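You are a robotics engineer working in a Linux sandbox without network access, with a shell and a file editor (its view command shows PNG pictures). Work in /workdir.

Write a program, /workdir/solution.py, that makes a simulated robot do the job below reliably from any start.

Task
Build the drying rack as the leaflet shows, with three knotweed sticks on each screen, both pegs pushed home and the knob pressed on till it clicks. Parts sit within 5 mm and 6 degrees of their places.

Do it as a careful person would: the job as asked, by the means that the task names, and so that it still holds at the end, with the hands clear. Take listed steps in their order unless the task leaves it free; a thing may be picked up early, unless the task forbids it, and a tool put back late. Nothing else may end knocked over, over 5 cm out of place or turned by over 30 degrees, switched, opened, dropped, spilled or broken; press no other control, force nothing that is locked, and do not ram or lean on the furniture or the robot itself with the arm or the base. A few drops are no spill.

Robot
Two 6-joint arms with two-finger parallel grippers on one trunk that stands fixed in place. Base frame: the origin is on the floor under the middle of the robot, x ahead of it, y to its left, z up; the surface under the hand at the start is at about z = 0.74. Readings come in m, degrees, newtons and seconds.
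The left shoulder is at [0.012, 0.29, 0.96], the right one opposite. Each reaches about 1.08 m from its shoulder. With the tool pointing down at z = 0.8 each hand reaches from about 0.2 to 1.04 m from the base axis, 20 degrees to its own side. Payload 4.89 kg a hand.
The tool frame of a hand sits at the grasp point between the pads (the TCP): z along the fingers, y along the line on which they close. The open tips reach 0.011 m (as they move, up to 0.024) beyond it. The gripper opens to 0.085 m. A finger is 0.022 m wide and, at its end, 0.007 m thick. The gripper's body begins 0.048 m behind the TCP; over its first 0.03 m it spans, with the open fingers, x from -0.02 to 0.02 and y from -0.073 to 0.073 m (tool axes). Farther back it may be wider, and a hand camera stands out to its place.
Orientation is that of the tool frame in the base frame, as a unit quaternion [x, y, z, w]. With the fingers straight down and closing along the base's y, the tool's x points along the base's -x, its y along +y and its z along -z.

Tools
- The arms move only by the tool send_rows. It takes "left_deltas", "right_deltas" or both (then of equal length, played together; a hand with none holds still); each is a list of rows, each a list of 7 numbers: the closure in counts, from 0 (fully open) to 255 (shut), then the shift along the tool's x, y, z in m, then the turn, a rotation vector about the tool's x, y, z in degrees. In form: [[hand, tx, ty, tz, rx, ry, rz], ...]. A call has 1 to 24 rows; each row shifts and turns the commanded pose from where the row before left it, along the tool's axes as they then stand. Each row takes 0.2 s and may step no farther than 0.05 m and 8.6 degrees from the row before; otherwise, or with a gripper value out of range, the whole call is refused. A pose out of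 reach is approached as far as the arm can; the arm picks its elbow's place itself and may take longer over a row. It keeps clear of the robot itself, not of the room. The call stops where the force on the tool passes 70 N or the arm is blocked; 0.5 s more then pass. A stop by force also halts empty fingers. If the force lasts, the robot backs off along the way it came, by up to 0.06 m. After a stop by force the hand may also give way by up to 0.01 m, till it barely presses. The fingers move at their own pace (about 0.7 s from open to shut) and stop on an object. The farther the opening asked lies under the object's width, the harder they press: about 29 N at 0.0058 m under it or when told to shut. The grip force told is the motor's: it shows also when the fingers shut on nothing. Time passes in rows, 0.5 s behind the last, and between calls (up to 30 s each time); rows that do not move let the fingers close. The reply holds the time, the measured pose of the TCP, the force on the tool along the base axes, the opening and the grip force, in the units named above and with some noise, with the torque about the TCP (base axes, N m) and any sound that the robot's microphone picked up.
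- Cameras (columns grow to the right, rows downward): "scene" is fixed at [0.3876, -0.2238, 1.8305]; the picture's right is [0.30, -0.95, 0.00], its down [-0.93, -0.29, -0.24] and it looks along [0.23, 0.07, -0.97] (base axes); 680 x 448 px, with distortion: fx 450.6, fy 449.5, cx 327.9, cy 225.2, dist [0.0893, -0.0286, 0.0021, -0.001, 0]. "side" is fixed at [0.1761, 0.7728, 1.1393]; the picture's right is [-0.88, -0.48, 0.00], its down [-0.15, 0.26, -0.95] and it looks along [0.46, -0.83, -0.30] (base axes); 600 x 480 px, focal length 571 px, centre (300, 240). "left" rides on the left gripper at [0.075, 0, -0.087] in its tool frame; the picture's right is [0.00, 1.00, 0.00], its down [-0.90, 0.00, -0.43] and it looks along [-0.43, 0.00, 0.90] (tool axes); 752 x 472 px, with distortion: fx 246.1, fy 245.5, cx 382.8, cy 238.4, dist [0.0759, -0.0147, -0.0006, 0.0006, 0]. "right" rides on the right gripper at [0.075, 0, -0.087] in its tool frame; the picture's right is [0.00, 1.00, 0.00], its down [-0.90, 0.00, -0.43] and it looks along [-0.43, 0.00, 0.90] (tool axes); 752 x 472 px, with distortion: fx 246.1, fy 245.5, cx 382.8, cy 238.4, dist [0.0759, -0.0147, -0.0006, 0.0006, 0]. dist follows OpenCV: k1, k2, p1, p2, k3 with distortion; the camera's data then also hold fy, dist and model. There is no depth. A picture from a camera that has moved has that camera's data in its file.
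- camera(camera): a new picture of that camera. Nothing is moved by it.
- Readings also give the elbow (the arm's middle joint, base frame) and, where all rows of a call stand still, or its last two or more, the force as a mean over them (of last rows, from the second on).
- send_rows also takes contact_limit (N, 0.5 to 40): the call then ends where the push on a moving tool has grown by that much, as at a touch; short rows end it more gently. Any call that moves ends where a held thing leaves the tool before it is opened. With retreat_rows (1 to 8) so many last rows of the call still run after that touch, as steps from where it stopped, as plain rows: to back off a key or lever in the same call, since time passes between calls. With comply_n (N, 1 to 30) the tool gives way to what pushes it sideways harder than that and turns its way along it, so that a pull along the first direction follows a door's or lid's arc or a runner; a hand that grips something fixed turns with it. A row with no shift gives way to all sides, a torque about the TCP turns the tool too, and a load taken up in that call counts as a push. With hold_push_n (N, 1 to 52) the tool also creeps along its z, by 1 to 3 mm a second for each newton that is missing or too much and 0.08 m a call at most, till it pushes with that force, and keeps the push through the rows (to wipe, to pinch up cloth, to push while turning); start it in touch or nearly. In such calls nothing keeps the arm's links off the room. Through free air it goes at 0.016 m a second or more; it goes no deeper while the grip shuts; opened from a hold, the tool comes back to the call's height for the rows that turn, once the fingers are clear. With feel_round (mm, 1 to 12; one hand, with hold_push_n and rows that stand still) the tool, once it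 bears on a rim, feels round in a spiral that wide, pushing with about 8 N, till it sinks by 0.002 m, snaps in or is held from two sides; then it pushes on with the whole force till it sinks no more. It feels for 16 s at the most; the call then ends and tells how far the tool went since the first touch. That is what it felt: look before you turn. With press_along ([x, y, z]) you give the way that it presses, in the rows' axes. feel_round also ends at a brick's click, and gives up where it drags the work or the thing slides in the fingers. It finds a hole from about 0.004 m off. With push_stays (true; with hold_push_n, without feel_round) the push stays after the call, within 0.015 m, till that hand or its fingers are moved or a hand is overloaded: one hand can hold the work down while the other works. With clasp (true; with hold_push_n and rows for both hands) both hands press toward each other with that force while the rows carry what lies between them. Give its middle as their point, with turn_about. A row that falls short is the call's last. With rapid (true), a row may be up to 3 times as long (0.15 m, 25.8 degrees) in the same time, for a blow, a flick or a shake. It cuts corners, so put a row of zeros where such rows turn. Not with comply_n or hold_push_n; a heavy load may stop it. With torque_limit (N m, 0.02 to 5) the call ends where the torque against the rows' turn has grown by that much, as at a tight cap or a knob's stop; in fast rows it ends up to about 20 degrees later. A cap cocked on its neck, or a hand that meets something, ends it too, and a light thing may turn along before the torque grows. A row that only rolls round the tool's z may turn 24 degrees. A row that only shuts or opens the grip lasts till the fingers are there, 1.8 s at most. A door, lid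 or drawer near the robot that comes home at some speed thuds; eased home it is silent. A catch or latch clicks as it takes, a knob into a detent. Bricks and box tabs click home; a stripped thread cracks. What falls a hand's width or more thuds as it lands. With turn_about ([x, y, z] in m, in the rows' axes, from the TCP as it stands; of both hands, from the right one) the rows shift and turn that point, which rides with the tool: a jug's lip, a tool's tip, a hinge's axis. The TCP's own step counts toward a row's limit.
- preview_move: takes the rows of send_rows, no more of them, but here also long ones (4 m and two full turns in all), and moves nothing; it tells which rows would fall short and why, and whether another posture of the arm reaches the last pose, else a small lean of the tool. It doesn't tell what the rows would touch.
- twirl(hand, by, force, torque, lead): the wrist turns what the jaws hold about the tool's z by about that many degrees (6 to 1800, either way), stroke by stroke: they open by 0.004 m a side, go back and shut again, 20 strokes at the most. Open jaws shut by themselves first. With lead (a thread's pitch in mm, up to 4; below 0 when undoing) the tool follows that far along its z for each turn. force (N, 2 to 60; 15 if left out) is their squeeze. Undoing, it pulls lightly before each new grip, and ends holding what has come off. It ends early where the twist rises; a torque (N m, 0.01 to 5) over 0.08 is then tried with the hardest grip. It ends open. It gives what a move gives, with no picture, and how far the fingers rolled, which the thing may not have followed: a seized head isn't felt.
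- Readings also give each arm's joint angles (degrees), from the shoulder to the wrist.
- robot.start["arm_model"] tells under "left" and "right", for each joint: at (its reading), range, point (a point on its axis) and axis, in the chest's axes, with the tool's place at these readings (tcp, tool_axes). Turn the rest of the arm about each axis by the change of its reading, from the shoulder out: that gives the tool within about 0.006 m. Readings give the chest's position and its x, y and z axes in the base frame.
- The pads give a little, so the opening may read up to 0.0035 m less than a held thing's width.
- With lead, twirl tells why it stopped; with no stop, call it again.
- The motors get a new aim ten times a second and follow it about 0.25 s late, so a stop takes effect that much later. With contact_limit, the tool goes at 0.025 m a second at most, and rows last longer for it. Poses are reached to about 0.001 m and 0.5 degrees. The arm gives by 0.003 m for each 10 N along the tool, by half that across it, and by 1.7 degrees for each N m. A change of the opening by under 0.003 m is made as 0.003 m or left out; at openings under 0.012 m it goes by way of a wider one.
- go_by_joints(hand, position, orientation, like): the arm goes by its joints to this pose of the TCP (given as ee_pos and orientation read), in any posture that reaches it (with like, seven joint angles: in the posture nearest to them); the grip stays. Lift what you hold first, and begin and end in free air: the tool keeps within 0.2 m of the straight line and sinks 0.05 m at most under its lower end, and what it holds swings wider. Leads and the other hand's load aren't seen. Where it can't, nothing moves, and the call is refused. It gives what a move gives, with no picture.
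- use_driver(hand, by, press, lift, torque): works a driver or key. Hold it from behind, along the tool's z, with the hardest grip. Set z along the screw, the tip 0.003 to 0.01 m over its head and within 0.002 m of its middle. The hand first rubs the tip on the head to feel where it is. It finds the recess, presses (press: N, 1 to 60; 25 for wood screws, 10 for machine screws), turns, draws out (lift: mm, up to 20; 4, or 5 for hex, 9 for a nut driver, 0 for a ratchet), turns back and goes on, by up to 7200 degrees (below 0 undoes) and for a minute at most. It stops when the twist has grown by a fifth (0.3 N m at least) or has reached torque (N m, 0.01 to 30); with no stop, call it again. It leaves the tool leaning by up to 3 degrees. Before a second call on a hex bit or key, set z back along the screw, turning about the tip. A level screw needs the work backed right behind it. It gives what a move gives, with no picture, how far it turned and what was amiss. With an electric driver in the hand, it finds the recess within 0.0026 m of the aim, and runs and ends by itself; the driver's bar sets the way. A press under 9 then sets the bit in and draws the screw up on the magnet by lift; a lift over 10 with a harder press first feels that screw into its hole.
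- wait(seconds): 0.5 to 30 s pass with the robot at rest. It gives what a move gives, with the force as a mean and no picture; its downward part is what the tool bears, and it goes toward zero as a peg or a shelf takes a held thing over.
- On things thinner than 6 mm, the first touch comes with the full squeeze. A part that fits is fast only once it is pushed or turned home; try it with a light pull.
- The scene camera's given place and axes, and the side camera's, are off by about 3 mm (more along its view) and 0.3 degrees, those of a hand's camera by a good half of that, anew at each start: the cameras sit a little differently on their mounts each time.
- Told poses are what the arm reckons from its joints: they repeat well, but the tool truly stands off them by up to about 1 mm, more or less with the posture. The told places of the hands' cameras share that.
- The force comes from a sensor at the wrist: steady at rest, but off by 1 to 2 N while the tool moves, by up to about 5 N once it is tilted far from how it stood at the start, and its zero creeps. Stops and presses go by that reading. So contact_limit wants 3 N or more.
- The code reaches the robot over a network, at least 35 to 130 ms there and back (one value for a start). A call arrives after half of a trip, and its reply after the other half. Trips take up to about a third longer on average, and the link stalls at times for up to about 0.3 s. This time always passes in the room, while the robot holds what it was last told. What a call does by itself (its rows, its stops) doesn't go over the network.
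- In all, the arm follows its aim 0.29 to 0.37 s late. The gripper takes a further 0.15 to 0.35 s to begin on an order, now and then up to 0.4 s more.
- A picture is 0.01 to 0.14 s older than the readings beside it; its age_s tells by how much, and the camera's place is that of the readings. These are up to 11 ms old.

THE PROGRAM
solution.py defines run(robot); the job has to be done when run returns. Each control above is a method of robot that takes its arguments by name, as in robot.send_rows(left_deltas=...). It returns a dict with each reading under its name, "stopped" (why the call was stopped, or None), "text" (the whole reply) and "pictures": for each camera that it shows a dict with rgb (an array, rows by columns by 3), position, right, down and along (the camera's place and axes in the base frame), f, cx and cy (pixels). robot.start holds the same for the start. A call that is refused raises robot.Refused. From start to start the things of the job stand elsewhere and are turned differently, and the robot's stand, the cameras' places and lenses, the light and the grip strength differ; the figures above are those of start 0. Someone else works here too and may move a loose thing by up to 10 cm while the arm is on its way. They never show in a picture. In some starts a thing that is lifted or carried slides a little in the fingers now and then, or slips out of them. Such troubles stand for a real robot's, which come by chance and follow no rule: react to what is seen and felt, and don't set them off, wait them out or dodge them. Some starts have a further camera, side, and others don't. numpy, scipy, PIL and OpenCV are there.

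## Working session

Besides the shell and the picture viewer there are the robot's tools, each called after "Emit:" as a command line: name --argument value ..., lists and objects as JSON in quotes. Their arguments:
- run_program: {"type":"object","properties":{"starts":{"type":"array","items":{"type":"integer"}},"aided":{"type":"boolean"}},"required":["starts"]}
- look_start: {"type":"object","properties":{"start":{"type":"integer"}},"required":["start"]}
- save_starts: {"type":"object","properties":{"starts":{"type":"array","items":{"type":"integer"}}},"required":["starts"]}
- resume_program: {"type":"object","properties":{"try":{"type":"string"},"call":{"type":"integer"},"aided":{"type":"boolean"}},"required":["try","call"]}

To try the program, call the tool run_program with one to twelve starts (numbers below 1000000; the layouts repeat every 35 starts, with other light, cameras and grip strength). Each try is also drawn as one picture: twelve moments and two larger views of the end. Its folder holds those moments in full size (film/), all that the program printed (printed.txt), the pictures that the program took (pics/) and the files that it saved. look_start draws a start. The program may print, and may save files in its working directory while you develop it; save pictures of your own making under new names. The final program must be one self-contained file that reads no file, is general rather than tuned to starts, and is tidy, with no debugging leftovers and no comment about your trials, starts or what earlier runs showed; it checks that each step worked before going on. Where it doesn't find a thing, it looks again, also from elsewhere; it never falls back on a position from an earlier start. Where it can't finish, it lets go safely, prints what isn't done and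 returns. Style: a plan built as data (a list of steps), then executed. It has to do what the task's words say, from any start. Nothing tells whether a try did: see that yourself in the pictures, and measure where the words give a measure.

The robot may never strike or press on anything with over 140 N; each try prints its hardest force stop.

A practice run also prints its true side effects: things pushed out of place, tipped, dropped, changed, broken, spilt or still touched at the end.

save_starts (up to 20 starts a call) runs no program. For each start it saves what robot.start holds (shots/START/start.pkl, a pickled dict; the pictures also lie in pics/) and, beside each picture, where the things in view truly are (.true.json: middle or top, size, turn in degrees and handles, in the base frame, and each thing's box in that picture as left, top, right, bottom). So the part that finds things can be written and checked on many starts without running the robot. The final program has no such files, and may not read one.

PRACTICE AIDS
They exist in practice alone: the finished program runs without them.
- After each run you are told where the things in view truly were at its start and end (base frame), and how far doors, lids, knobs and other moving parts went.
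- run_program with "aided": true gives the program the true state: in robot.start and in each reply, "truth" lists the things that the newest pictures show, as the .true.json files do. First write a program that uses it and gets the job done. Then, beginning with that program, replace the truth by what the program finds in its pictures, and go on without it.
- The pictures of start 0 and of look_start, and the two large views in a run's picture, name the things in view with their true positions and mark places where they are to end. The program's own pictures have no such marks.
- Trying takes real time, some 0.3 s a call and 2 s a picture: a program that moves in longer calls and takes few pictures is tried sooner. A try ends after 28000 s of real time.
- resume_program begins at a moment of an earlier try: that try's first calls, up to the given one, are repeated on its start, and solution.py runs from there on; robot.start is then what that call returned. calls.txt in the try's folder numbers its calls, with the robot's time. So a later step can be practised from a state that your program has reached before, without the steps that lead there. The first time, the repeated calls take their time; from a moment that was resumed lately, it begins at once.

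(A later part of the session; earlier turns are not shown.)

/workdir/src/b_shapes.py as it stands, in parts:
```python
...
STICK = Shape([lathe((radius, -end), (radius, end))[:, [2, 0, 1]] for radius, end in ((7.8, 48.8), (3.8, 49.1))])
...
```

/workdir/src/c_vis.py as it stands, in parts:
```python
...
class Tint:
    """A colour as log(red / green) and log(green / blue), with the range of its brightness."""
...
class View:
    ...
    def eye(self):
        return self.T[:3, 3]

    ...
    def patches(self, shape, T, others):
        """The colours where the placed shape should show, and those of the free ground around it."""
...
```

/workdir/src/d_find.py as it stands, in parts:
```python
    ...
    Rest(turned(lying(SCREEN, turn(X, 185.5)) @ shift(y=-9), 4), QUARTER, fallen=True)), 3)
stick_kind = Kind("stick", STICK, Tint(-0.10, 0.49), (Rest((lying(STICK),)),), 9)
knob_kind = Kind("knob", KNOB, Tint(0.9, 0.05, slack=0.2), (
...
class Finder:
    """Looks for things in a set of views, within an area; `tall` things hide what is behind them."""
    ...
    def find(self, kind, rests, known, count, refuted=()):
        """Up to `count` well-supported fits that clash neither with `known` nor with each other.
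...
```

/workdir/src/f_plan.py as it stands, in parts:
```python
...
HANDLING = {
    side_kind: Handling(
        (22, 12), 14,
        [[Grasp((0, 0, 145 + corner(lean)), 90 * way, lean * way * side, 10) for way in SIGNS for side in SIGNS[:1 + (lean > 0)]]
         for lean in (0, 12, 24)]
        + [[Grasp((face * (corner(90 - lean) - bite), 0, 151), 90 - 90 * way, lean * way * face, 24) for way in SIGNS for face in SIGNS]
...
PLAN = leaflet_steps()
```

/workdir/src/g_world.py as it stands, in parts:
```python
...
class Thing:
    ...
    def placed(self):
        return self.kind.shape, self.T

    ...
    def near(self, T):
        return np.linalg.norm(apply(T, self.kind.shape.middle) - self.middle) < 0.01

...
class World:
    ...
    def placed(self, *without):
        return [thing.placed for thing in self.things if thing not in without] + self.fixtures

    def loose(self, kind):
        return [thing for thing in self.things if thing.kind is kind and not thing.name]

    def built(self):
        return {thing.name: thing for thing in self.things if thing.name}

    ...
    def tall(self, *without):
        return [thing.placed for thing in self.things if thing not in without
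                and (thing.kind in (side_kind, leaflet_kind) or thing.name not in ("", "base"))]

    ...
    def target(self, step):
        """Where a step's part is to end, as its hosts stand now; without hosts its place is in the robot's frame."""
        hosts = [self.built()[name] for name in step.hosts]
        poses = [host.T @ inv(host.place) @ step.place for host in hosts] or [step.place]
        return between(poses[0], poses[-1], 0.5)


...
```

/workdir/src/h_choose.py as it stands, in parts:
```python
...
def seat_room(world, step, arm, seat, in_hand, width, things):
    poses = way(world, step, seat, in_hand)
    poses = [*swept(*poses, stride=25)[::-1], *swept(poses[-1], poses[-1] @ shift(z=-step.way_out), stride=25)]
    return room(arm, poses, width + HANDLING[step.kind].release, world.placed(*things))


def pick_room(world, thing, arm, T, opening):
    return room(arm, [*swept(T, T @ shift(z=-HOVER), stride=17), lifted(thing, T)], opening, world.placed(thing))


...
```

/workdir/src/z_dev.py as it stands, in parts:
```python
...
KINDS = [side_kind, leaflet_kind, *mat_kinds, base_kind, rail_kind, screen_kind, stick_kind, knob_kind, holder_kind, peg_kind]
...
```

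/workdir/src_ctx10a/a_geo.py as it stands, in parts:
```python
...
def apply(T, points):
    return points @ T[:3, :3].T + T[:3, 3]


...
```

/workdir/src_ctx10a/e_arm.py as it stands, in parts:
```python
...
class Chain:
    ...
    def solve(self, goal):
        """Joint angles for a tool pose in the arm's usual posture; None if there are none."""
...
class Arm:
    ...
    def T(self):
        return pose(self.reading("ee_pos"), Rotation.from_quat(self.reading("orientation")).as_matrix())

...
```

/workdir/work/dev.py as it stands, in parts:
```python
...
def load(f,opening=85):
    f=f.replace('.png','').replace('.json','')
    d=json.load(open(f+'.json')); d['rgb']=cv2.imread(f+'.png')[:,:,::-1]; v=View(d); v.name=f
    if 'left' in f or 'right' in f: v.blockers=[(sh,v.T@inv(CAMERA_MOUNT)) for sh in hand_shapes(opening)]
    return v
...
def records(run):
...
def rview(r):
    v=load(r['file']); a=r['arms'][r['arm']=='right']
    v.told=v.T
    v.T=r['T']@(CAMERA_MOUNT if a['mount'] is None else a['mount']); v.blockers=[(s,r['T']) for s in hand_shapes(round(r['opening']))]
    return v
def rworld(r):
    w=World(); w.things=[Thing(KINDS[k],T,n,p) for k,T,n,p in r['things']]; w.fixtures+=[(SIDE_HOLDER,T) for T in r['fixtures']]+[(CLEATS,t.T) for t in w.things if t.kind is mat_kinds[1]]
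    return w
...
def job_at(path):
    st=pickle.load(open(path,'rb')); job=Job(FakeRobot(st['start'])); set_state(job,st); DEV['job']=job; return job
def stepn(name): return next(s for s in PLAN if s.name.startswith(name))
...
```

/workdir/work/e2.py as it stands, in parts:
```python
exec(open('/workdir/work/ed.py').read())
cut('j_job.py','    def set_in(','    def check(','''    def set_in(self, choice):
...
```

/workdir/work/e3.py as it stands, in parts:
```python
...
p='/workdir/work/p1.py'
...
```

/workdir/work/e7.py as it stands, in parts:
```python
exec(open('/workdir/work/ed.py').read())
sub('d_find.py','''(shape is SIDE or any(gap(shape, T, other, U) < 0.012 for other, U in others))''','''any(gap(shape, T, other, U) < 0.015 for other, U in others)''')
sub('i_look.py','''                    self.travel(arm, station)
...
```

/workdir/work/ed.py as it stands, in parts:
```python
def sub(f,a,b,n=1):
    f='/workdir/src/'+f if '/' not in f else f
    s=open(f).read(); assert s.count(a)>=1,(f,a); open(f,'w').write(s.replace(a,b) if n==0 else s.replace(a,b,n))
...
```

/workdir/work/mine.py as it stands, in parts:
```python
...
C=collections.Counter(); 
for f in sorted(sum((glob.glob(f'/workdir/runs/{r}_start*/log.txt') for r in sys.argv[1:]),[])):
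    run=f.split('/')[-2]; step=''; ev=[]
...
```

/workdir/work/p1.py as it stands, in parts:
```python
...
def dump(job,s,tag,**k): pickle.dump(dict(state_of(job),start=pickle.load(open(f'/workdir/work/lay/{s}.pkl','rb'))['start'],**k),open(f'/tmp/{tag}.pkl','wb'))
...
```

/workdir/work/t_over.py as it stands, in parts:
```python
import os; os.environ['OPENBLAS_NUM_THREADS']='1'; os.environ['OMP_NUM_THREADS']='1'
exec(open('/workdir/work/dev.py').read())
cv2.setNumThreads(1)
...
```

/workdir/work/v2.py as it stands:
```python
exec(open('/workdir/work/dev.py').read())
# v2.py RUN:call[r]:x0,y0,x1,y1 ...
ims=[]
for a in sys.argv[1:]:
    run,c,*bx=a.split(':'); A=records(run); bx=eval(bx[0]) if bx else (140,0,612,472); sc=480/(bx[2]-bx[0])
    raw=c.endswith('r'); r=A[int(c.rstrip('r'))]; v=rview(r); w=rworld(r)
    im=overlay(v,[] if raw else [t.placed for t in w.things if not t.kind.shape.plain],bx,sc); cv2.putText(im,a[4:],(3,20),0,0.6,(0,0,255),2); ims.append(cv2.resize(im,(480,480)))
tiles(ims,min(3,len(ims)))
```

```bash
cd /workdir; cat > work/t_col.py <<'E'
exec(open('/workdir/work/dev.py').read())
A=records('032_start408')
for c in (179,200,219,224):
    r=A[c]; v=rview(r); w=rworld(r)
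    base=w.built()['base']
    for nm in ('front','middle','back'):
        st=stepn(nm+' stick of the bottom'); T=w.target(st)
        others=[p for p in w.placed() if not (p[0] is STICK and np.linalg.norm(p[1][:3,3]-T[:3,3])<0.03)]
        own,ar=v.patches(STICK,T,others)
        if len(own):
            l=np.log(own+4); print(c,nm,len(own),len(ar),'rgb',np.median(own,0),'warm',np.median(l[:,0]-l[:,1]).round(2),'yel',np.median(l[:,1]-l[:,2]).round(2),'tint',stick_kind.tint(own).mean().round(2),stick_kind.tint(ar).mean().round(2) if len(ar) else None)
    raw=cv2.imread(r['file'])[:,:,::-1].astype(np.float32); print('  white',150/np.median(v.rgb[raw.min(-1)>30]/raw[raw.min(-1)>30],0))
E
python work/t_col.py; grep -h "refit stick" runs/03[02]*/log.txt | head -0; for r in runs/0{26,27,28,30,32}_start*; do awk '/refit stick/{l=$0} /check fit.*stick/{match(l,/e[0-9.]+ c[-0-9.]+/); print substr(l,RSTART,RLENGTH), $5,$9}' $r/log.txt; done | awk '{print substr($2,2), substr($1,2), $3,$4}' | sort -n | head -30
```

```text
179 front 357 0 rgb [107.201 112.179  57.941] warm -0.04 yel 0.59 tint 0.56 None
179 middle 323 0 rgb [81.925 67.195 42.212] warm 0.31 yel 0.34 tint 0.0 None
179 back 227 212 rgb [45.668 34.1   22.131] warm 0.32 yel 0.37 tint 0.0 0.0
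  white [152.08 154.44 146.36]
200 front 299 0 rgb [82.593 81.116 41.84 ] warm -0.01 yel 0.6 tint 0.41 None
200 middle 373 0 rgb [81.292 79.266 41.424] warm 0.0 yel 0.62 tint 0.3 None
200 back 310 35 rgb [65.98  47.434 32.254] warm 0.32 yel 0.36 tint 0.0 0.0
  white [158.56 160.88 152.56]
219 front 227 30 rgb [84.006 85.047 44.865] warm -0.01 yel 0.61 tint 0.43 0.0
219 middle 315 0 rgb [79.329 77.792 38.001] warm 0.01 yel 0.65 tint 0.21 None
219 back 360 0 rgb [82.105 80.927 40.775] warm 0.02 yel 0.65 tint 0.2 None
  white [171.36 174.52 166.2 ]
224 front 171 0 rgb [103.855 123.839  67.844] warm -0.13 yel 0.54 tint 0.93 None
224 middle 281 0 rgb [79.395 81.368 41.715] warm -0.02 yel 0.63 tint 0.47 None
224 back 472 301 rgb [70.038 69.032 33.84 ] warm 0.01 yel 0.68 tint 0.1 0.0
  white [138.08 136.72 129.  ]
0.15 0.54 back bottom
0.22 0.55 back bottom
0.31 0.56 middle bottom
0.54 0.54 middle middle
0.54 0.56 middle middle
0.55 0.50 middle bottom
0.59 0.57 middle bottom
0.61 0.55 back middle
0.61 0.58 front bottom
0.62 0.54 middle bottom
0.66 0.55 back middle
0.66 0.56 front middle
0.69 0.52 front top
0.69 0.55 front middle
0.70 0.51 front top
0.71 0.55 back middle
0.71 0.56 back bottom
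0.71 0.57 back middle
0.72 0.54 middle bottom
0.73 0.55 middle middle
0.74 0.58 back middle
0.74 0.58 front middle
0.75 0.56 front middle
0.76 0.50 front top
0.76 0.53 front bottom
0.76 0.55 back bottom
0.77 0.54 back top
0.77 0.55 middle middle
0.78 0.48 middle middle
0.78 0.49 front bottom
```

```bash
cd /workdir; cat > work/t_col.py <<'E'
exec(open('/workdir/work/dev.py').read())
import re,collections
rows=collections.defaultdict(list)
for f in sorted(sum((glob.glob(f'/workdir/runs/{r}_start*/log.txt') for r in ('027','028','030','032')),[])):
    run=f.split('/')[-2]
    try: A=records(run)
    except Exception as e: continue
    for l in open(f):
        m=re.match(r'\[(\d+)\] check (?:fit|push home|press on) the (.*) (True|False)',l)
        if not m or int(m[1]) not in A: continue
        r=A[int(m[1])]; st=next(s for s in PLAN if s.name==m[2])
        try: w=rworld(r); T=w.target(st)
        except Exception as e: continue
        v=rview(r); sh=st.kind.shape
        others=[p for p in w.placed() if not (p[0] is sh and np.linalg.norm(apply(p[1],sh.middle)-apply(T,sh.middle))<0.02)]
        own,ar=v.patches(sh,T,others)
        if len(own)>20: rows[st.kind.name].append((run,m[1],m[2],own,ar))
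pickle.dump(dict(rows),open('/workdir/work/cols.pkl','wb'))
E
time python work/t_col.py; cat > work/t_col2.py <<'E'
exec(open('/workdir/work/dev.py').read())
rows=pickle.load(open('/workdir/work/cols.pkl','rb'))
for k,R in rows.items():
    t=KINDS[k].tint
    L=np.array([np.median(np.log(o+4)[:,:2]-np.log(o+4)[:,1:],0) for *_,o,a in R]); top=np.array([np.median(o.max(1)) for *_,o,a in R])
    sc=np.array([t(o).mean()-t(a).sum()/(len(a)+1) for *_,o,a in R])
    print(k,len(R),t,'\n  warm',np.percentile(L[:,0],[0,2,25,50,75,98,100]).round(2),'yel',np.percentile(L[:,1],[0,2,25,50,75,98,100]).round(2),'top',np.percentile(top,[0,2,50,100]).round(0),'\n  score',np.percentile(sc,[0,1,3,10,50]).round(2))
E
python work/t_col2.py
```

```text
real	0m35.596s
user	1m6.016s
sys	0m0.842s
Traceback (most recent call last):
  File "/workdir/work/t_col2.py", line 4, in <module>
    t=KINDS[k].tint
      ~~~~~^^^
TypeError: list indices must be integers or slices, not str
```

```bash
cd /workdir; sed -i 's/t=KINDS\[k\].tint/t=next(x for x in KINDS if x.name==k).tint/' work/t_col2.py; python work/t_col2.py
```

```text
side 91 Tint(warm=0.39, yellow=0.42, level=(30, 300), slack=0.09) 
  warm [0.25 0.29 0.32 0.34 0.35 0.37 0.37] yel [0.25 0.27 0.32 0.34 0.35 0.39 0.39] top [ 89. 108. 137. 164.] 
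  score [0.69 0.71 0.77 0.79 0.86]
screen 130 Tint(warm=0.16, yellow=0.25, level=(100, 300), slack=0.09) 
  warm [0.1  0.12 0.18 0.2  0.21 0.23 0.25] yel [0.14 0.18 0.26 0.28 0.29 0.32 0.33] top [ 76.  86. 107. 144.] 
  score [0.48 0.5  0.54 0.58 0.68]
stick 383 Tint(warm=-0.1, yellow=0.49, level=(30, 300), slack=0.09) 
  warm [-0.15 -0.13 -0.1  -0.09 -0.07 -0.04  0.02] yel [0.39 0.43 0.52 0.54 0.56 0.61 0.68] top [ 70.  91. 131. 177.] 
  score [0.1  0.54 0.7  0.81 0.91]
rail 40 Tint(warm=0.3, yellow=0.2, level=(30, 140), slack=0.09) 
  warm [0.2  0.22 0.26 0.27 0.28 0.3  0.3 ] yel [0.12 0.13 0.17 0.19 0.21 0.23 0.23] top [ 68.  74.  92. 116.] 
  score [0.66 0.72 0.81 0.85 0.92]
peg 156 Tint(warm=0.15, yellow=0.45, level=(70, 300), slack=0.09) 
  warm [0.11 0.11 0.14 0.16 0.18 0.21 0.24] yel [0.19 0.22 0.33 0.38 0.41 0.44 0.47] top [ 80.  94. 128. 175.] 
  score [0.34 0.39 0.43 0.49 0.63]
knob 76 Tint(warm=0.9, yellow=0.05, level=(30, 300), slack=0.2) 
  warm [0.6  0.62 0.73 0.89 0.94 0.99 1.01] yel [0.01 0.01 0.07 0.11 0.12 0.16 0.18] top [ 71.  80. 127. 177.] 
  score [0.62 0.66 0.69 0.74 0.83]
```

```bash
cd /workdir; for r in runs/0{26,27,28,30,32}_start*; do awk -v r=$r '/refit/{match($0,/e[0-9.]+ c[-0-9.]+ n[0-9]+/); l=substr($0,RSTART,RLENGTH)} /\] check /{print l, $0, r}' $r/log.txt; done | python -c "
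import sys,re,collections,numpy as np
D=collections.defaultdict(list)
for l in sys.stdin:
    m=re.match(r'e([\d.]+) c([-\d.]+) n(\d+) \[(\d+)\] check (.*) (True|False).* runs/(.*)',l)
    if not m: continue
    k=re.sub(r'first |second |front |back |middle |top |bottom | of the.*','',m[5])
    D[k].append((float(m[1])*float(m[2]),float(m[1]),float(m[2]),int(m[3]),m[4],m[7]))
for k,v in D.items():
    v.sort(); print(k,len(v),'med',np.median([x[0] for x in v]).round(2),[(round(x[0],2),*x[1:]) for x in v[:5]])
"; ls work/*.py | tr '\n' ' '; cat work/f1.py | head -40
```

```text
fit the side 107 med 0.45 [(0.21, 0.36, 0.58, 171, '68', '032_start403'), (0.21, 0.4, 0.53, 227, '72', '032_start406'), (0.22, 0.35, 0.62, 170, '64', '032_start405'), (0.23, 0.38, 0.61, 228, '45', '032_start401'), (0.23, 0.4, 0.58, 172, '68', '032_start401')]
fit the screen 154 med 0.34 [(0.23, 0.42, 0.54, 981, '147', '032_start410'), (0.24, 0.48, 0.49, 1011, '218', '032_start406'), (0.24, 0.5, 0.49, 916, '340', '028_start203'), (0.25, 0.46, 0.54, 362, '172', '026_start130'), (0.26, 0.46, 0.56, 1002, '196', '027_start158')]
fit the stick 462 med 0.49 [(0.08, 0.54, 0.15, 155, '224', '032_start408'), (0.12, 0.55, 0.22, 64, '219', '032_start408'), (0.17, 0.56, 0.31, 64, '200', '032_start408'), (0.28, 0.5, 0.55, 68, '171', '026_start122'), (0.29, 0.54, 0.54, 64, '214', '027_start150')]
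fit the rail 47 med 0.59 [(0.32, 0.49, 0.66, 266, '350', '027_start158'), (0.4, 0.45, 0.88, 267, '397', '032_start405'), (0.41, 0.51, 0.81, 268, '357', '032_start403'), (0.42, 0.49, 0.86, 276, '355', '030_start300'), (0.43, 0.51, 0.84, 266, '397', '032_start410')]
fit the peg 93 med 0.49 [(0.13, 0.29, 0.46, 119, '392', '028_start209'), (0.28, 0.51, 0.54, 119, '433', '032_start401'), (0.34, 0.5, 0.67, 101, '347', '028_start197'), (0.34, 0.5, 0.68, 82, '399', '030_start302'), (0.37, 0.5, 0.74, 115, '483', '026_start130')]
push home the peg 91 med 0.45 [(0.04, 0.23, 0.18, 126, '383', '027_start155'), (0.07, 0.24, 0.29, 157, '387', '027_start155'), (0.27, 0.47, 0.57, 128, '424', '032_start400'), (0.32, 0.45, 0.7, 130, '362', '026_start109'), (0.32, 0.5, 0.63, 129, '360', '027_start149')]
fit the knob 42 med 0.53 [(0.44, 0.56, 0.78, 116, '483', '032_start410'), (0.45, 0.49, 0.91, 115, '401', '030_start309'), (0.46, 0.55, 0.84, 115, '480', '032_start400'), (0.46, 0.56, 0.83, 115, '466', '026_start122'), (0.47, 0.59, 0.8, 115, '407', '027_start143')]
press on the knob 50 med 0.38 [(0.31, 0.38, 0.81, 99, '428', '028_start204'), (0.31, 0.43, 0.73, 96, '424', '026_start109'), (0.32, 0.39, 0.83, 194, '427', '026_start109'), (0.33, 0.45, 0.73, 98, '741', '027_start171'), (0.33, 0.43, 0.77, 99, '411', '030_start309')]
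work/build.py work/c1.py work/c2.py work/cal1.py work/cal2.py work/cam.py work/col.py work/cv.py work/d1.py work/d2.py work/dev.py work/dev_old.py work/e1.py work/e2.py work/e3.py work/e4.py work/e5.py work/e6.py work/e7.py work/ed.py work/f1.py work/f10.py work/f11.py work/f2.py work/f9.py work/g1.py work/g2.py work/g3.py work/g4.py work/k1.py work/k2.py work/k3.py work/k4.py work/l1.py work/loads.py work/mc.py work/mine.py work/mk.py work/mo.py work/mont.py work/o1.py work/p1.py work/p1_old.py work/p2.py work/p3.py work/p4.py work/pm.py work/q1.py work/rk.py work/rk2.py work/s1.py work/s2.py work/s_flip.py work/t1.py work/t2.py work/t3.py work/t4.py work/t5.py work/t_close.py work/t_col.py work/t_col2.py work/t_over.py work/t_turn.py work/tab.py work/v1.py work/v2.py work/x1.py work/x10.py work/x2.py work/x3.py work/x4.py work/x5.py work/x6.py work/x7.py work/x8.py work/x9.py from dev import *
def detect(V,verbose=False):
    known=[];res=[]
    F=Finder(V)
    for kind in (side_kind,leaflet_kind,*mat_kinds,base_kind,rail_kind,screen_kind,stick_kind,knob_kind,holder_kind,peg_kind):
        t=time.time(); r=F.find(kind,known,kind.count)
        known+=[(kind.shape,f.T) for f in r]; res+=[(kind,f) for f in r]
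        if kind is side_kind: F2=Finder(V,known); F2.tested=F.tested; F=F2
        if verbose or len(r)<kind.count: print(' ',kind.name,len(r),'%.1fs'%(time.time()-t),[(a,b,c,*d[:2].tolist()) for a,b,c,d in F.tested][-4:])
    return res
def overlay(v,res):
    im=cv2.resize(img(v),None,fx=1.3,fy=1.3)
    for k,f in res:
        o=Outline(k.shape,f.T,v,[(a.shape,b.T) for a,b in res if b is not f],3,saturation)
        for p in o.pixels: cv2.circle(im,(int((p[0]+.5)*1.3*8-4),int((p[1]+.5)*1.3*8-4)),5,(255,0,0),-1,cv2.LINE_AA,3)
    return im
if __name__=='__main__':
  ims=[]
  for s in map(int,sys.argv[1:]):
    print('==',s); V=calib(survey(s)); t=time.time(); res=detect(V,len(sys.argv)<4); tr=truth(s); out=[]
    for k,f in res:
        c=apply(f.T,k.shape.middle); m=[t for t in tr if t['name'].split()[-1]==k.name]
        e=''
        if m: e=min(((c-t['centre'])*1e3 for t in m),key=np.linalg.norm).round().astype(int).tolist()
        if merit(f)<0.3 or (m and max(map(abs,e))>4): out.append(f"{k.name[:4]} {f.edges:.2f}/{f.colour:.2f} {e}".replace(', ',','))
    print('%.0fs'%(time.time()-t),'; '.join(out))
    ims+=[overlay(V[i],res) for i in (0,4)]
  tiles(ims[:4],2)
```

```bash
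cd /workdir; cat work/f11.py; cat work/two.sh; cat src/z_dev.py | sed -n 1,201p | cut -c1-190
```

```text
# f11.py RUN first last : replay review+discover on the survey pictures in that call range
exec(open('/workdir/work/dev.py').read())
note=lambda *a:print(*a) if a[0] in ('found','rack','in place?') or a[0]=='near' and a[1] or a[:2]==('refit','base') else None
run,a,b=sys.argv[1],int(sys.argv[2]),int(sys.argv[3])
A=records(run); cs=[c for c in sorted(A) if a<=c<=b]
job=Job(FakeRobot(pickle.load(open(f'/workdir/runs/{run}/state_0.pkl','rb'))['start'])); set_state(job,A[cs[-1]]); job.surveys+=1
V=[rview(A[c]) for c in cs]; print(cs,'missing',[k.name for k in job.missing(SURVEYED)])
t=time.process_time(); job.review(V); print('review %.0f'%(time.process_time()-t),[k.name for k in job.missing(SURVEYED)])
t=time.process_time(); job.discover(V); print('discover %.0f'%(time.process_time()-t),[k.name for k in job.missing(SURVEYED)])
#!/bin/bash
# two.sh script args... : run both halves in parallel
s=$1; shift
python /workdir/work/$s 0 2 "$@" > /tmp/h0.txt 2>&1 &
python /workdir/work/$s 1 2 "$@" > /tmp/h1.txt 2>&1
wait; cat /tmp/h0.txt /tmp/h1.txt


# ---- dev harness (not in the final build) ----
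import os, pickle, time, json, traceback
_LOG = None
_CALLS = [0]
_T0 = time.time()
DEV = {}


class DevEnd(BaseException):
    pass


np.set_printoptions(precision=3, suppress=True, linewidth=200, legacy="1.25")
KINDS = [side_kind, leaflet_kind, *mat_kinds, base_kind, rail_kind, screen_kind, stick_kind, knob_kind, holder_kind, peg_kind]


def note(*a):
    global _LOG
    if _LOG is None:
        _LOG = open("log.txt", "w")
    print(f"[{_CALLS[0]}]", *a, file=_LOG, flush=True)


def brief(r, old=None):
    s = f"e{r.edges:.2f} c{r.colour:.2f} n{r.count} at {(r.T[:3, 3] * 1000).round(1).tolist()} h{heading(r.T[:, 0]):.1f}"
    if old is not None:
        s += f" d{((r.T[:3, 3] - old[:3, 3]) * 1000).round(1).tolist()} r{np.degrees(rotvec(r.T @ inv(old))).round(1).tolist()}"
    return s


def log_move(arm, rows, options, goal):
    r = arm.reply
    sound = [l for l in r["text"].splitlines() if any(w in l.lower() for w in ("sound", "click", "thud", "heard", "fell", "short"))]
    e = (arm.T[:3, 3] - goal[:3, 3]) * 1000
    note("  mv", arm.name[0], len(rows), options or "", "t", r["time_s"], (arm.T[:3, 3] * 1000).round(1).tolist(), "err", e.round(1).tolist(), round(apart(arm.T, goal)[1], 2),
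         "F", arm.reading("force").tolist(), "w", round(arm.opening, 1), "M", arm.reading("moment").tolist(), "STOP " + r["stopped"][:90] if r["stopped"] else "")
    extra = [l for l in r["text"].splitlines() if not l.startswith(("time_s", "left_", "right_", "chest", "stopped in row")) and "joints allow" not in l]
    if extra:
        note("  TEXT", *extra)


def log_view(arm, view):
    told = view.T @ inv(CAMERA_MOUNT)
    note("  pic", arm.name[0], "told-tool", ((told[:3, 3] - arm.T[:3, 3]) * 1000).round(2).tolist(), round(apart(told, arm.T)[1], 2))
    job = DEV["job"]
    with open("views.pkl", "ab") as f:
        pickle.dump(dict(call=_CALLS[0], arm=arm.name, T=arm.T, opening=arm.opening, **state_of(job)), f)


def state_of(job):
    w = job.world
    return dict(things=[(KINDS.index(t.kind), t.T, t.name, t.place) for t in w.things], fixtures=w.holders(),
                done=[set(t.done) for t in w.things], surveys=job.surveys, arms=[dict(asked=a.asked, mount=a.mount, in_hand=a.in_hand,
                                                load=w.things.index(a.load) if a.load in w.things else None) for a in job.arms])


def set_state(job, s):
    w = job.world
    w.things = [Thing(KINDS[k], T, name, place) for k, T, name, place in s["things"]]
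    w.fixtures[1:] = [(SIDE_HOLDER, T) for T in s["fixtures"]] + [(CLEATS, t.T) for t in w.things if t.kind is mat_kinds[1]]
    job.surveys = s["surveys"]
    job.stale = False
    for t, done in zip(w.things, s.get("done") or [{"fit", "make room round"} if t.name and len(w.built()) > 1 else set() for t in w.things]):
        t.done = set(done)
    for a, d in zip(job.arms, s["arms"]):
        a.asked, a.mount, a.in_hand = d["asked"], d["mount"], d["in_hand"]
        a.load = None if d["load"] is None else w.things[d["load"]]


def flip_on_purpose(job, kind):
    """Turns a part upside down by a reversed handover, then forgets it."""
    g = globals()
    H, keep = HANDLING[kind], (lying, good_places)
    flipped = pose(rotation=kind.rests[1].poses[0][:3, :3])
    HANDLING[kind] = replace(H, passes=tuple((t, a) for a, t in H.passes))
    g["lying"] = lambda shape, rotation=None, on=0: keep[0](shape, flipped, on)
    g["good_places"] = lambda w, a, s, t, lie: free_places(w, t, lie)
    try:
        for thing in job.world.loose(kind):
            try:
                choose_turnover(job.world, job.arms, PLAN[1], thing)
            except Setback:
                continue
            note("FLIP ON PURPOSE", kind.name)
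            job.set_in(job.turn_over(PLAN[1], thing))
            job.lose(thing)
            break
    except Setback as e:
        note("FLIP FAILED", e)
        job.back_off()
    HANDLING[kind], (g["lying"], g["good_places"]) = H, keep


def checkpoint(job, step):
    if DEV.get("flip") and step is PLAN[int(DEV.get("flipat", 1))] and int(os.getcwd().split("start")[-1]) % int(DEV.get("flipmod", 1)) == 0:
        for name in DEV.pop("flip").split(","):
            flip_on_purpose(job, {"screen": screen_kind, "rail": rail_kind}[name])
        if DEV.get("script2"):
            exec(open(DEV["script2"]).read(), dict(globals(), job=job))
    note("STEP", step, "cpu %.0f real %.0f" % (time.process_time(), time.time() - _T0))
    pickle.dump(dict(state_of(job), start=DEV["start"]), open(f"state_{_CALLS[0]}.pkl", "wb"))
    if DEV.get("until") == str(step):
        raise DevEnd


def restore(job):
    DEV["job"] = job
    if "resume" in DEV:
        set_state(job, DEV["resume"])
    return "resume" in DEV


class Counting:
    def __init__(self, robot):
        self._r, self.start, self.Refused = robot, dict(robot.start), robot.Refused

    def __getattr__(self, name):
        def call(*a, **k):
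            _CALLS[0] += 1
            return getattr(self._r, name)(*a, **k)
        return call


_run = run


def install_drops():
    """Opens the fingers on purpose at some moments of some carries."""
    start = int(os.getcwd().split("start")[-1])
    rng = np.random.default_rng(start)
    fits = [s for s in PLAN if s.action == "fit"]
    names = DEV["drops"].split(",")
    names = [names[k] for k in rng.permutation(len(names))[:int(DEV.get("ndrops", 3))]]
    plan = {}
    for name in names:
        steps = [s for s in fits if s.kind.name == name and s not in plan]
        plan[steps[rng.integers(len(steps))]] = (rng.choice(["lift", "travel", "travel", "travel", "travel", "near"]), rng.uniform(0.1, 1))
    note("DROPS", [(str(s), p) for s, p in plan.items()])
    send, seen = Arm.send, Counter()

    def dropping(self, twists, **options):
        job = DEV["job"]
        step = job.carrying.step if job.carrying and self.load else None
        if step in plan and np.any(twists):
            phase, share = plan[step]
            seen[step] += 1
            now = "lift" if seen[step] == 1 else "near" if options else "travel"
            if now == phase or now == "near":
                del plan[step]
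                k = max(1, int(share * len(twists)))
                if len(twists) < 4:
                    twists, k = [t / 4 for t in twists for _ in range(4)], max(1, int(share * 4 * len(twists)))
                asked = self.asked
                rows = self.rows(twists[:k + 1])[f"{self.name}_deltas"][:24]
                for row in rows[max(k - 1, 0):]:
                    row[0] = max(0, row[0] - 30)
                self.reply = self.robot.send_rows(**{f"{self.name}_deltas": rows})
                self.aim = self.T
                note("DROP", step, phase, round(share, 2), (self.T[:3, 3] * 1000).round().tolist(), "thud" if "thud" in self.reply["text"] else "")
                return send(self, [np.zeros(6)] * 6) or send(self, [np.zeros(6)])
        return send(self, twists, **options)
    Arm.send = dropping


def run(robot):
    robot = Counting(robot)
    if os.path.exists("/workdir/work/dev.json"):
        DEV.update(json.load(open("/workdir/work/dev.json")))
    if DEV.get("state"):
        DEV["resume"] = pickle.load(open(DEV["state"], "rb"))
        _CALLS[0] = int(DEV["state"].split("_")[-1][:-4])
        first = DEV["resume"]["start"]
        now = dict(robot.start)
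        _init = Arm.__init__

        def init(self, r, name):
            r.start = first
            _init(self, r, name)
            self.reply = now
            self.aim = self.T
        Arm.__init__ = init
        DEV["start"] = first
    else:
        DEV["start"] = {k: v for k, v in robot.start.items() if k != "pictures"}
    if DEV.get("flipmod") and int(os.getcwd().split("start")[-1]) % int(DEV["flipmod"]) == 0:
        DEV["flip"] = DEV["flip"].split(",")[int(os.getcwd().split("start")[-1]) // int(DEV["flipmod"]) % len(DEV["flip"].split(","))]
    elif DEV.get("drops"):
        install_drops()
    try:
        if DEV.get("script"):
            exec(open(DEV["script"]).read(), dict(globals(), robot=robot))
        else:
            _run(robot)
    except DevEnd:
        pass
    except Exception:
        note(traceback.format_exc())
        print(traceback.format_exc()[-300:])
    note("END cpu %.0f real %.0f" % (time.process_time(), time.time() - _T0))
```

```bash
cd /workdir; cat > work/t_stk.py <<'E'
exec(open('/workdir/work/dev.py').read())
note=lambda *a:None
k,n=int(sys.argv[1]),int(sys.argv[2])
runs=sorted(sum((glob.glob(f'/workdir/runs/{r}_start*') for r in ('027','028','030','032')),[]))[k::n]
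tints=[stick_kind.tint,Tint(-0.06,0.52,slack=0.115)]
for d in runs:
    run=d.split('/')[-1]; A=records(run); cs=sorted(A)
    first=[c for c in cs if A[c]['surveys']==0]; nxt=next(c for c in cs if A[c]['surveys']==1)
    for c in first: A[c]['arms']=A[nxt]['arms']
    V=[rview(A[c]) for c in first]; w=rworld(A[nxt]); S=w.loose(stick_kind)
    out=[]
    for t in tints:
        object.__setattr__(stick_kind,'tint',t)
        F=Finder(V,w.tall()); res=F.find(stick_kind,stick_kind.rests,w.placed(*S),9)
        ok=sum(any(s.near(r.T) for s in S) for r in res)
        F.find(stick_kind,stick_kind.rests,w.placed(),1)
        out.append(f"{ok}/{len(res)} min {min(r.merit for r in res):.2f} false {max([a*b for _,a,b,_ in F.tested]+[0]):.2f}")
    print(run,len(S),' | '.join(out),flush=True)
E
time work/two.sh t_stk.py
```

```text
027_start143 9 9/9 min 0.38 false 0.14 | 9/9 min 0.37 false 0.11
027_start147 9 9/9 min 0.55 false 0.07 | 9/9 min 0.52 false 0.01
027_start149 9 9/9 min 0.46 false 0.11 | 9/9 min 0.43 false 0.10
027_start151 9 9/9 min 0.37 false 0.09 | 9/9 min 0.36 false 0.09
027_start155 9 9/9 min 0.42 false 0.04 | 9/9 min 0.40 false 0.05
027_start171 9 9/9 min 0.53 false 0.15 | 9/9 min 0.51 false 0.14
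028_start194 9 9/9 min 0.42 false 0.13 | 9/9 min 0.40 false 0.12
028_start197 9 9/9 min 0.49 false 0.15 | 9/9 min 0.47 false 0.14
028_start199 9 9/9 min 0.41 false 0.10 | 9/9 min 0.39 false 0.09
028_start202 9 9/9 min 0.46 false 0.14 | 9/9 min 0.40 false 0.13
028_start204 9 9/9 min 0.36 false 0.14 | 9/9 min 0.33 false 0.11
028_start207 9 9/9 min 0.40 false 0.09 | 9/9 min 0.37 false 0.19
030_start300 9 9/9 min 0.48 false 0.08 | 9/9 min 0.45 false 0.00
030_start302 9 9/9 min 0.43 false 0.16 | 9/9 min 0.41 false 0.15
030_start304 9 9/9 min 0.30 false 0.13 | 9/9 min 0.26 false 0.12
030_start306 9 9/9 min 0.43 false 0.17 | 9/9 min 0.41 false 0.17
030_start308 9 9/9 min 0.40 false 0.15 | 9/9 min 0.39 false 0.15
030_start310 9 9/9 min 0.41 false 0.12 | 9/9 min 0.40 false 0.11
032_start400 9 9/9 min 0.49 false 0.10 | 9/9 min 0.48 false 0.10
032_start402 9 9/9 min 0.29 false 0.17 | 9/9 min 0.28 false 0.16
032_start404 9 9/9 min 0.48 false 0.14 | 9/9 min 0.47 false 0.14
032_start406 9 9/9 min 0.51 false 0.11 | 9/9 min 0.44 false 0.11
032_start408 9 9/9 min 0.38 false 0.21 | 9/9 min 0.45 false 0.20
032_start410 9 9/9 min 0.39 false 0.17 | 9/9 min 0.38 false 0.17
027_start145 9 9/9 min 0.43 false 0.15 | 9/9 min 0.42 false 0.09
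027_start148 9 9/9 min 0.47 false 0.13 | 9/9 min 0.45 false 0.12
027_start150 9 9/9 min 0.35 false 0.17 | 9/9 min 0.33 false 0.17
027_start152 9 9/9 min 0.46 false 0.14 | 9/9 min 0.46 false 0.14
027_start158 9 9/9 min 0.30 false 0.08 | 9/9 min 0.27 false 0.07
027_start173 9 9/9 min 0.34 false 0.17 | 9/9 min 0.33 false 0.13
028_start196 9 9/9 min 0.44 false 0.17 | 9/9 min 0.43 false 0.11
028_start198 9 9/9 min 0.47 false 0.16 | 9/9 min 0.46 false 0.07
028_start201 9 9/9 min 0.49 false 0.23 | 9/9 min 0.47 false 0.22
028_start203 9 9/9 min 0.46 false 0.19 | 9/9 min 0.44 false 0.18
028_start205 9 9/9 min 0.49 false 0.16 | 9/9 min 0.45 false 0.16
028_start209 9 9/9 min 0.43 false 0.19 | 9/9 min 0.41 false 0.17
030_start301 9 9/9 min 0.45 false 0.13 | 9/9 min 0.44 false 0.13
030_start303 9 9/9 min 0.38 false 0.14 | 9/9 min 0.37 false 0.14
030_start305 9 9/9 min 0.45 false 0.17 | 9/9 min 0.41 false 0.16
030_start307 9 9/9 min 0.49 false 0.13 | 9/9 min 0.47 false 0.12
030_start309 9 9/9 min 0.43 false 0.22 | 9/9 min 0.42 false 0.20
030_start311 9 9/9 min 0.43 false 0.19 | 9/9 min 0.42 false 0.18
032_start401 9 9/9 min 0.54 false 0.16 | 9/9 min 0.51 false 0.16
032_start403 9 9/9 min 0.25 false 0.00 | 9/9 min 0.21 false 0.02
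032_start405 9 9/9 min 0.44 false 0.06 | 9/9 min 0.41 false 0.04
032_start407 9 9/9 min 0.49 false 0.15 | 9/9 min 0.46 false 0.15
032_start409 9 9/9 min 0.22 false 0.14 | 9/9 min 0.17 false 0.13
032_start411 9 9/9 min 0.53 false 0.23 | 9/9 min 0.49 false 0.21
real	6m25.108s
user	12m27.952s
sys	0m8.805s
```

```bash
cd /workdir; python - <<'E'
exec(open('/workdir/work/ed.py').read())
sub('d_find.py','Tint(-0.10, 0.49)','Tint(-0.08, 0.49, slack=0.12)')
E
python work/t_col2.py | grep -A2 ^stick
sed -i "s/^runs=.*/runs=['runs\/'+r for r in sys.argv[3:]][k::n]/; s/^tints=.*/tints=[stick_kind.tint]/; s/out.append(f\"{ok}/out.append(str(min(res,key=lambda r:r.merit).T[:3,3])+f\"{ok}/" work/t_stk.py; work/two.sh t_stk.py 032_start409 032_start403 032_start402 030_start304 027_start158 028_start207 032_start411 028_start201
```

```text
stick 383 Tint(warm=-0.08, yellow=0.49, level=(30, 300), slack=0.12) 
  warm [-0.15 -0.13 -0.1  -0.09 -0.07 -0.04  0.02] yel [0.39 0.43 0.52 0.54 0.56 0.61 0.68] top [ 70.  91. 131. 177.] 
  score [0.47 0.8  0.87 0.91 0.96]
032_start409 9 [ 0.488 -0.295  0.748]9/9 min 0.28 false 0.14
032_start402 9 [ 0.745 -0.639  0.748]9/9 min 0.33 false 0.17
027_start158 9 [ 0.493 -0.297  0.748]9/9 min 0.35 false 0.08
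032_start411 9 [ 0.553 -0.416  0.756]9/9 min 0.52 false 0.23
032_start403 9 [ 0.494 -0.298  0.748]9/9 min 0.30 false 0.07
030_start304 9 [ 0.489 -0.297  0.748]9/9 min 0.31 false 0.13
028_start207 9 [ 0.489 -0.32   0.757]9/9 min 0.39 false 0.09
028_start201 9 [ 0.703 -0.45   0.747]9/9 min 0.49 false 0.23
```

```bash
cd /workdir; awk -F'[][]' '$2>=36 && $2<=108' runs/032_start407/log.txt | grep -E "found|side|SETBACK|STEP|choice|rack|relay" | cut -c1-170 | head -50; python - <<'E'
exec(open('/workdir/work/dev.py').read())
print(list(records('032_start407').keys())[:40])
E
ls runs/032_start407/state*| head; ls runs/032_start407 runs/032_start407/film
```

```text
[37] DROP fit the first side travel 0.98 [728.0, -104.0, 998.0] 
[38] SETBACK fit the first side the side has slipped out of the fingers
[38] STEP fit the first side cpu 30 real 198
[68] rack e0.37 c0.00 n938 at [663.4, -88.3, 771.6] h166.0 d[-0.4, -1.1, -0.4] r[-0.0, 0.0, 0.0]
[68] refit side e0.53 c0.89 n819 at [524.4, -491.3, 775.1] h-91.0 d[-0.2, -1.5, 0.7] r[0.2, 0.1, 0.0]
[68] refit side e0.53 c0.89 n820 at [524.4, -491.3, 775.2] h-91.0 d[-0.2, -1.5, 0.8] r[0.2, 0.1, 0.1]
[68] refit side e0.48 c0.89 n532 at [524.9, -496.4, 774.6] h90.1 d[0.2, -6.6, 0.2] r[-0.3, -2.2, -178.9]
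[68] in place? first side e0.11 c0.26 n1169 at [729.5, -103.2, 772.9] h165.6 d[1.6, 1.2, 0.9] r[-0.6, -0.4, -0.4]
[68] in place? second side e0.11 c0.25 n1089 at [599.2, -73.4, 773.1] h-14.0 d[0.2, -1.1, 1.1] r[-0.4, 2.7, 0.1]
[68] found side e0.58 c0.63 n848 at [707.5, -155.5, 784.4] h-107.8
[71] refit side e0.60 c0.90 n300 at [708.2, -155.1, 785.6] h8.8 d[0.6, 0.3, 1.2] r[0.2, -0.3, 0.1]
[71] refit side e0.60 c0.90 n300 at [708.2, -155.1, 785.7] h12.6 d[0.7, 0.4, 1.2] r[0.2, -0.3, 0.1]
[71] refit side e0.40 c0.81 n302 at [582.4, -90.0, 784.9] h-4.1 d[-125.1, 65.4, 0.4] r[0.4, -0.3, -179.8]
[71] relay side False
[71] SETBACK fit the first side no side can be taken and set in
[71] STEP fit the first side cpu 82 real 352
[101] rack e0.68 c0.00 n430 at [664.2, -86.7, 772.2] h166.0 d[0.8, 1.6, 0.2] r[-0.0, 0.1, 0.0]
[101] refit side e0.55 c0.91 n1068 at [526.4, -490.5, 774.0] h-90.8 d[1.9, 0.8, -1.1] r[-0.1, -0.3, 0.1]
[101] refit side e0.55 c0.91 n1068 at [526.4, -490.5, 774.0] h-90.8 d[1.9, 0.8, -1.1] r[-0.1, -0.3, 0.1]
[101] refit side e0.38 c0.90 n1301 at [526.3, -490.8, 774.1] h89.1 d[1.8, 0.5, -1.0] r[-0.3, 0.4, -179.9]
[101] refit side e0.60 c0.96 n917 at [707.7, -153.7, 785.7] h8.2 d[-0.4, 1.4, 0.1] r[-0.0, 0.0, -0.2]
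[101] refit side e0.60 c0.96 n917 at [707.7, -153.7, 785.8] h8.1 d[-0.4, 1.4, 0.1] r[-0.0, 0.0, -0.2]
[101] refit side e0.39 c0.89 n911 at [582.2, -88.0, 785.1] h-0.3 d[-125.9, 67.1, -0.5] r[-1.1, -0.1, 179.7]
[104] refit side e0.61 c0.97 n330 at [708.3, -154.8, 785.1] h-32.7 d[0.6, -1.0, -0.7] r[-0.1, 0.2, -0.1]
[104] refit side e0.61 c0.97 n330 at [708.3, -154.8, 785.1] h-35.5 d[0.6, -1.1, -0.7] r[-0.1, 0.2, -0.1]
[104] refit side e0.42 c0.94 n337 at [583.1, -89.0, 785.0] h-54.7 d[-124.6, 64.7, -0.8] r[-0.5, 0.1, 179.9]
[104] relay side False
[104] SETBACK fit the first side no side can be taken and set in
[104] STEP fit the first side cpu 112 real 469
[5, 8, 11, 17, 20, 23, 26, 30, 35, 44, 47, 50, 56, 59, 62, 65, 68, 71, 77, 80, 83, 89, 92, 95, 98, 101, 104, 110, 113, 116, 122, 125, 128, 131, 134, 137, 143, 146, 149, 154]
runs/032_start407/state_0.pkl
runs/032_start407/state_104.pkl
runs/032_start407/state_137.pkl
runs/032_start407/state_169.pkl
runs/032_start407/state_202.pkl
runs/032_start407/state_235.pkl
runs/032_start407/state_26.pkl
runs/032_start407/state_267.pkl
runs/032_start407/state_300.pkl
runs/032_start407/state_38.pkl
runs/032_start407:
calls.txt
film
film.png
log.txt
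pics
printed.txt
solution.py
state_0.pkl
state_104.pkl
state_137.pkl
state_169.pkl
state_202.pkl
state_235.pkl
state_26.pkl
state_267.pkl
state_300.pkl
state_38.pkl
state_71.pkl
views.pkl

runs/032_start407/film:
00_0s.png
01_22s.png
02_65s.png
03_87s.png
04_113s.png
05_166s.png
06_234s.png
07_294s.png
08_384s.png
09_495s.png
10_596s.png
11_712s.png
```

```bash
cd /workdir; python work/v2.py 032_start407:71 032_start407:71r 032_start407:104r; python - <<'E'
exec(open('/workdir/work/dev.py').read())
note=lambda *a:None
job=job_at('runs/032_start407/state_104.pkl'); w=job.world
for t in w.things:
    if t.kind in (side_kind,base_kind,leaflet_kind): print(t.kind.name,t.name,t.middle, t.T[:3,:3].round(2).tolist(), t.rise)
t=[t for t in w.loose(side_kind) if t.toppled][0]
H=HANDLING[side_kind]
for rank,g in enumerate(H.grasps):
    for gr in g:
        for arm in job.arms:
            T=t.T@gr.hold
            if T[2,2]>0.2: continue
            r=pick_room(w,t,arm,T,gr.width+12)
            s=[seat_room(w,st,arm,np.eye(4),inv(gr.hold),gr.width,[t]) for st in PLAN[1:3]]
            print(rank,gr.camera,gr.lean,arm.name,'tool z',T[:3,2].round(2),'pick %.1f'%r,'seat',np.round(s,1), arm.chain.solve(T) is not None)
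E
```

```text
side  [ 0.526 -0.495  0.848] [[-0.01, 1.0, -0.0], [-1.0, -0.01, -0.0], [-0.0, 0.0, 1.0]] 0.6417298006959893
base base [ 0.664 -0.087  0.756] [[-0.97, -0.24, 0.0], [0.24, -0.97, 0.0], [0.0, 0.0, 1.0]] -9.000000000000007
leaflet  [ 0.919 -0.148  0.874] [[1.0, 0.04, -0.0], [-0.04, 1.0, -0.0], [0.0, 0.0, 1.0]] -5.966959084175549
side  [ 0.643 -0.12   0.781] [[0.0, -0.47, -0.88], [-0.0, -0.88, 0.47], [-1.0, 0.0, -0.0]] 22.91813187210401
0 90 0 left tool z [ 0.88 -0.47  0.  ] pick -inf seat [1.5 1.5] True
0 90 0 right tool z [ 0.88 -0.47  0.  ] pick -inf seat [1.5 1.5] True
0 -90 0 left tool z [ 0.88 -0.47  0.  ] pick -inf seat [1.5 1.5] True
0 -90 0 right tool z [ 0.88 -0.47  0.  ] pick -inf seat [1.5 1.5] True
1 90 12 left tool z [ 0.96 -0.27  0.  ] pick -inf seat [1.5 1.5] True
1 90 12 right tool z [ 0.96 -0.27  0.  ] pick -inf seat [1.5 1.5] True
1 90 -12 left tool z [ 0.77 -0.64  0.  ] pick -inf seat [1.5 1.5] True
1 90 -12 right tool z [ 0.77 -0.64  0.  ] pick -inf seat [1.5 1.5] False
1 -90 -12 left tool z [ 0.96 -0.27  0.  ] pick -inf seat [1.5 1.5] True
1 -90 -12 right tool z [ 0.96 -0.27  0.  ] pick -inf seat [1.5 1.5] True
1 -90 12 left tool z [ 0.77 -0.64  0.  ] pick -inf seat [1.5 1.5] True
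1 -90 12 right tool z [ 0.77 -0.64  0.  ] pick -inf seat [1.5 1.5] False
2 90 24 left tool z [ 1.   -0.07  0.  ] pick -inf seat [-inf  1.5] True
2 90 24 right tool z [ 1.   -0.07  0.  ] pick -inf seat [1.5 1.5] True
2 90 -24 left tool z [ 0.62 -0.79  0.  ] pick -inf seat [1.5 1.5] True
2 90 -24 right tool z [ 0.62 -0.79  0.  ] pick -inf seat [1.5 1.5] False
2 -90 -24 left tool z [ 1.   -0.07  0.  ] pick -inf seat [-inf  1.5] True
2 -90 -24 right tool z [ 1.   -0.07  0.  ] pick -inf seat [1.5 1.5] True
2 -90 24 left tool z [ 0.62 -0.79  0.  ] pick -inf seat [1.5 1.5] True
2 -90 24 right tool z [ 0.62 -0.79  0.  ] pick -inf seat [1.5 1.5] False
3 0 -55 left tool z [ 0.51 -0.27 -0.82] pick 1.5 seat [-inf  1.5] True
3 0 -55 right tool z [ 0.51 -0.27 -0.82] pick 1.5 seat [-inf  1.5] True
3 180 55 left tool z [ 0.51 -0.27 -0.82] pick -inf seat [-inf  1.5] False
3 180 55 right tool z [ 0.51 -0.27 -0.82] pick 1.5 seat [-inf  1.5] True
4 0 -45 left tool z [ 0.63 -0.33 -0.71] pick 1.5 seat [-inf  1.5] True
4 0 -45 right tool z [ 0.63 -0.33 -0.71] pick 1.5 seat [-inf  1.5] True
4 180 45 left tool z [ 0.63 -0.33 -0.71] pick -inf seat [-inf  1.5] False
4 180 45 right tool z [ 0.63 -0.33 -0.71] pick 1.5 seat [-inf  1.5] True
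5 0 -65 left tool z [ 0.38 -0.2  -0.91] pick 1.5 seat [-inf  1.5] True
5 0 -65 right tool z [ 0.38 -0.2  -0.91] pick 1.5 seat [-inf  1.5] True
5 180 65 left tool z [ 0.38 -0.2  -0.91] pick -inf seat [-inf  1.5] False
5 180 65 right tool z [ 0.38 -0.2  -0.91] pick 1.5 seat [-inf  1.5] True
6 0 -55 left tool z [ 0.51 -0.27 -0.82] pick 1.5 seat [-inf  1.5] True
6 0 -55 right tool z [ 0.51 -0.27 -0.82] pick 1.5 seat [-inf  1.5] True
6 180 55 left tool z [ 0.51 -0.27 -0.82] pick -inf seat [-inf  1.5] False
6 180 55 right tool z [ 0.51 -0.27 -0.82] pick 1.5 seat [-inf  1.5] True
7 0 -45 left tool z [ 0.63 -0.33 -0.71] pick 1.5 seat [-inf  1.5] True
7 0 -45 right tool z [ 0.63 -0.33 -0.71] pick 1.5 seat [-inf  1.5] True
7 180 45 left tool z [ 0.63 -0.33 -0.71] pick -inf seat [-inf  1.5] False
7 180 45 right tool z [ 0.63 -0.33 -0.71] pick 1.5 seat [-inf  1.5] True
8 0 -65 left tool z [ 0.38 -0.2  -0.91] pick 1.5 seat [-inf  1.5] True
8 0 -65 right tool z [ 0.38 -0.2  -0.91] pick 1.5 seat [-inf  1.5] True
8 180 65 left tool z [ 0.38 -0.2  -0.91] pick -inf seat [-inf  1.5] False
8 180 65 right tool z [ 0.38 -0.2  -0.91] pick 1.5 seat [-inf  1.5] True
```

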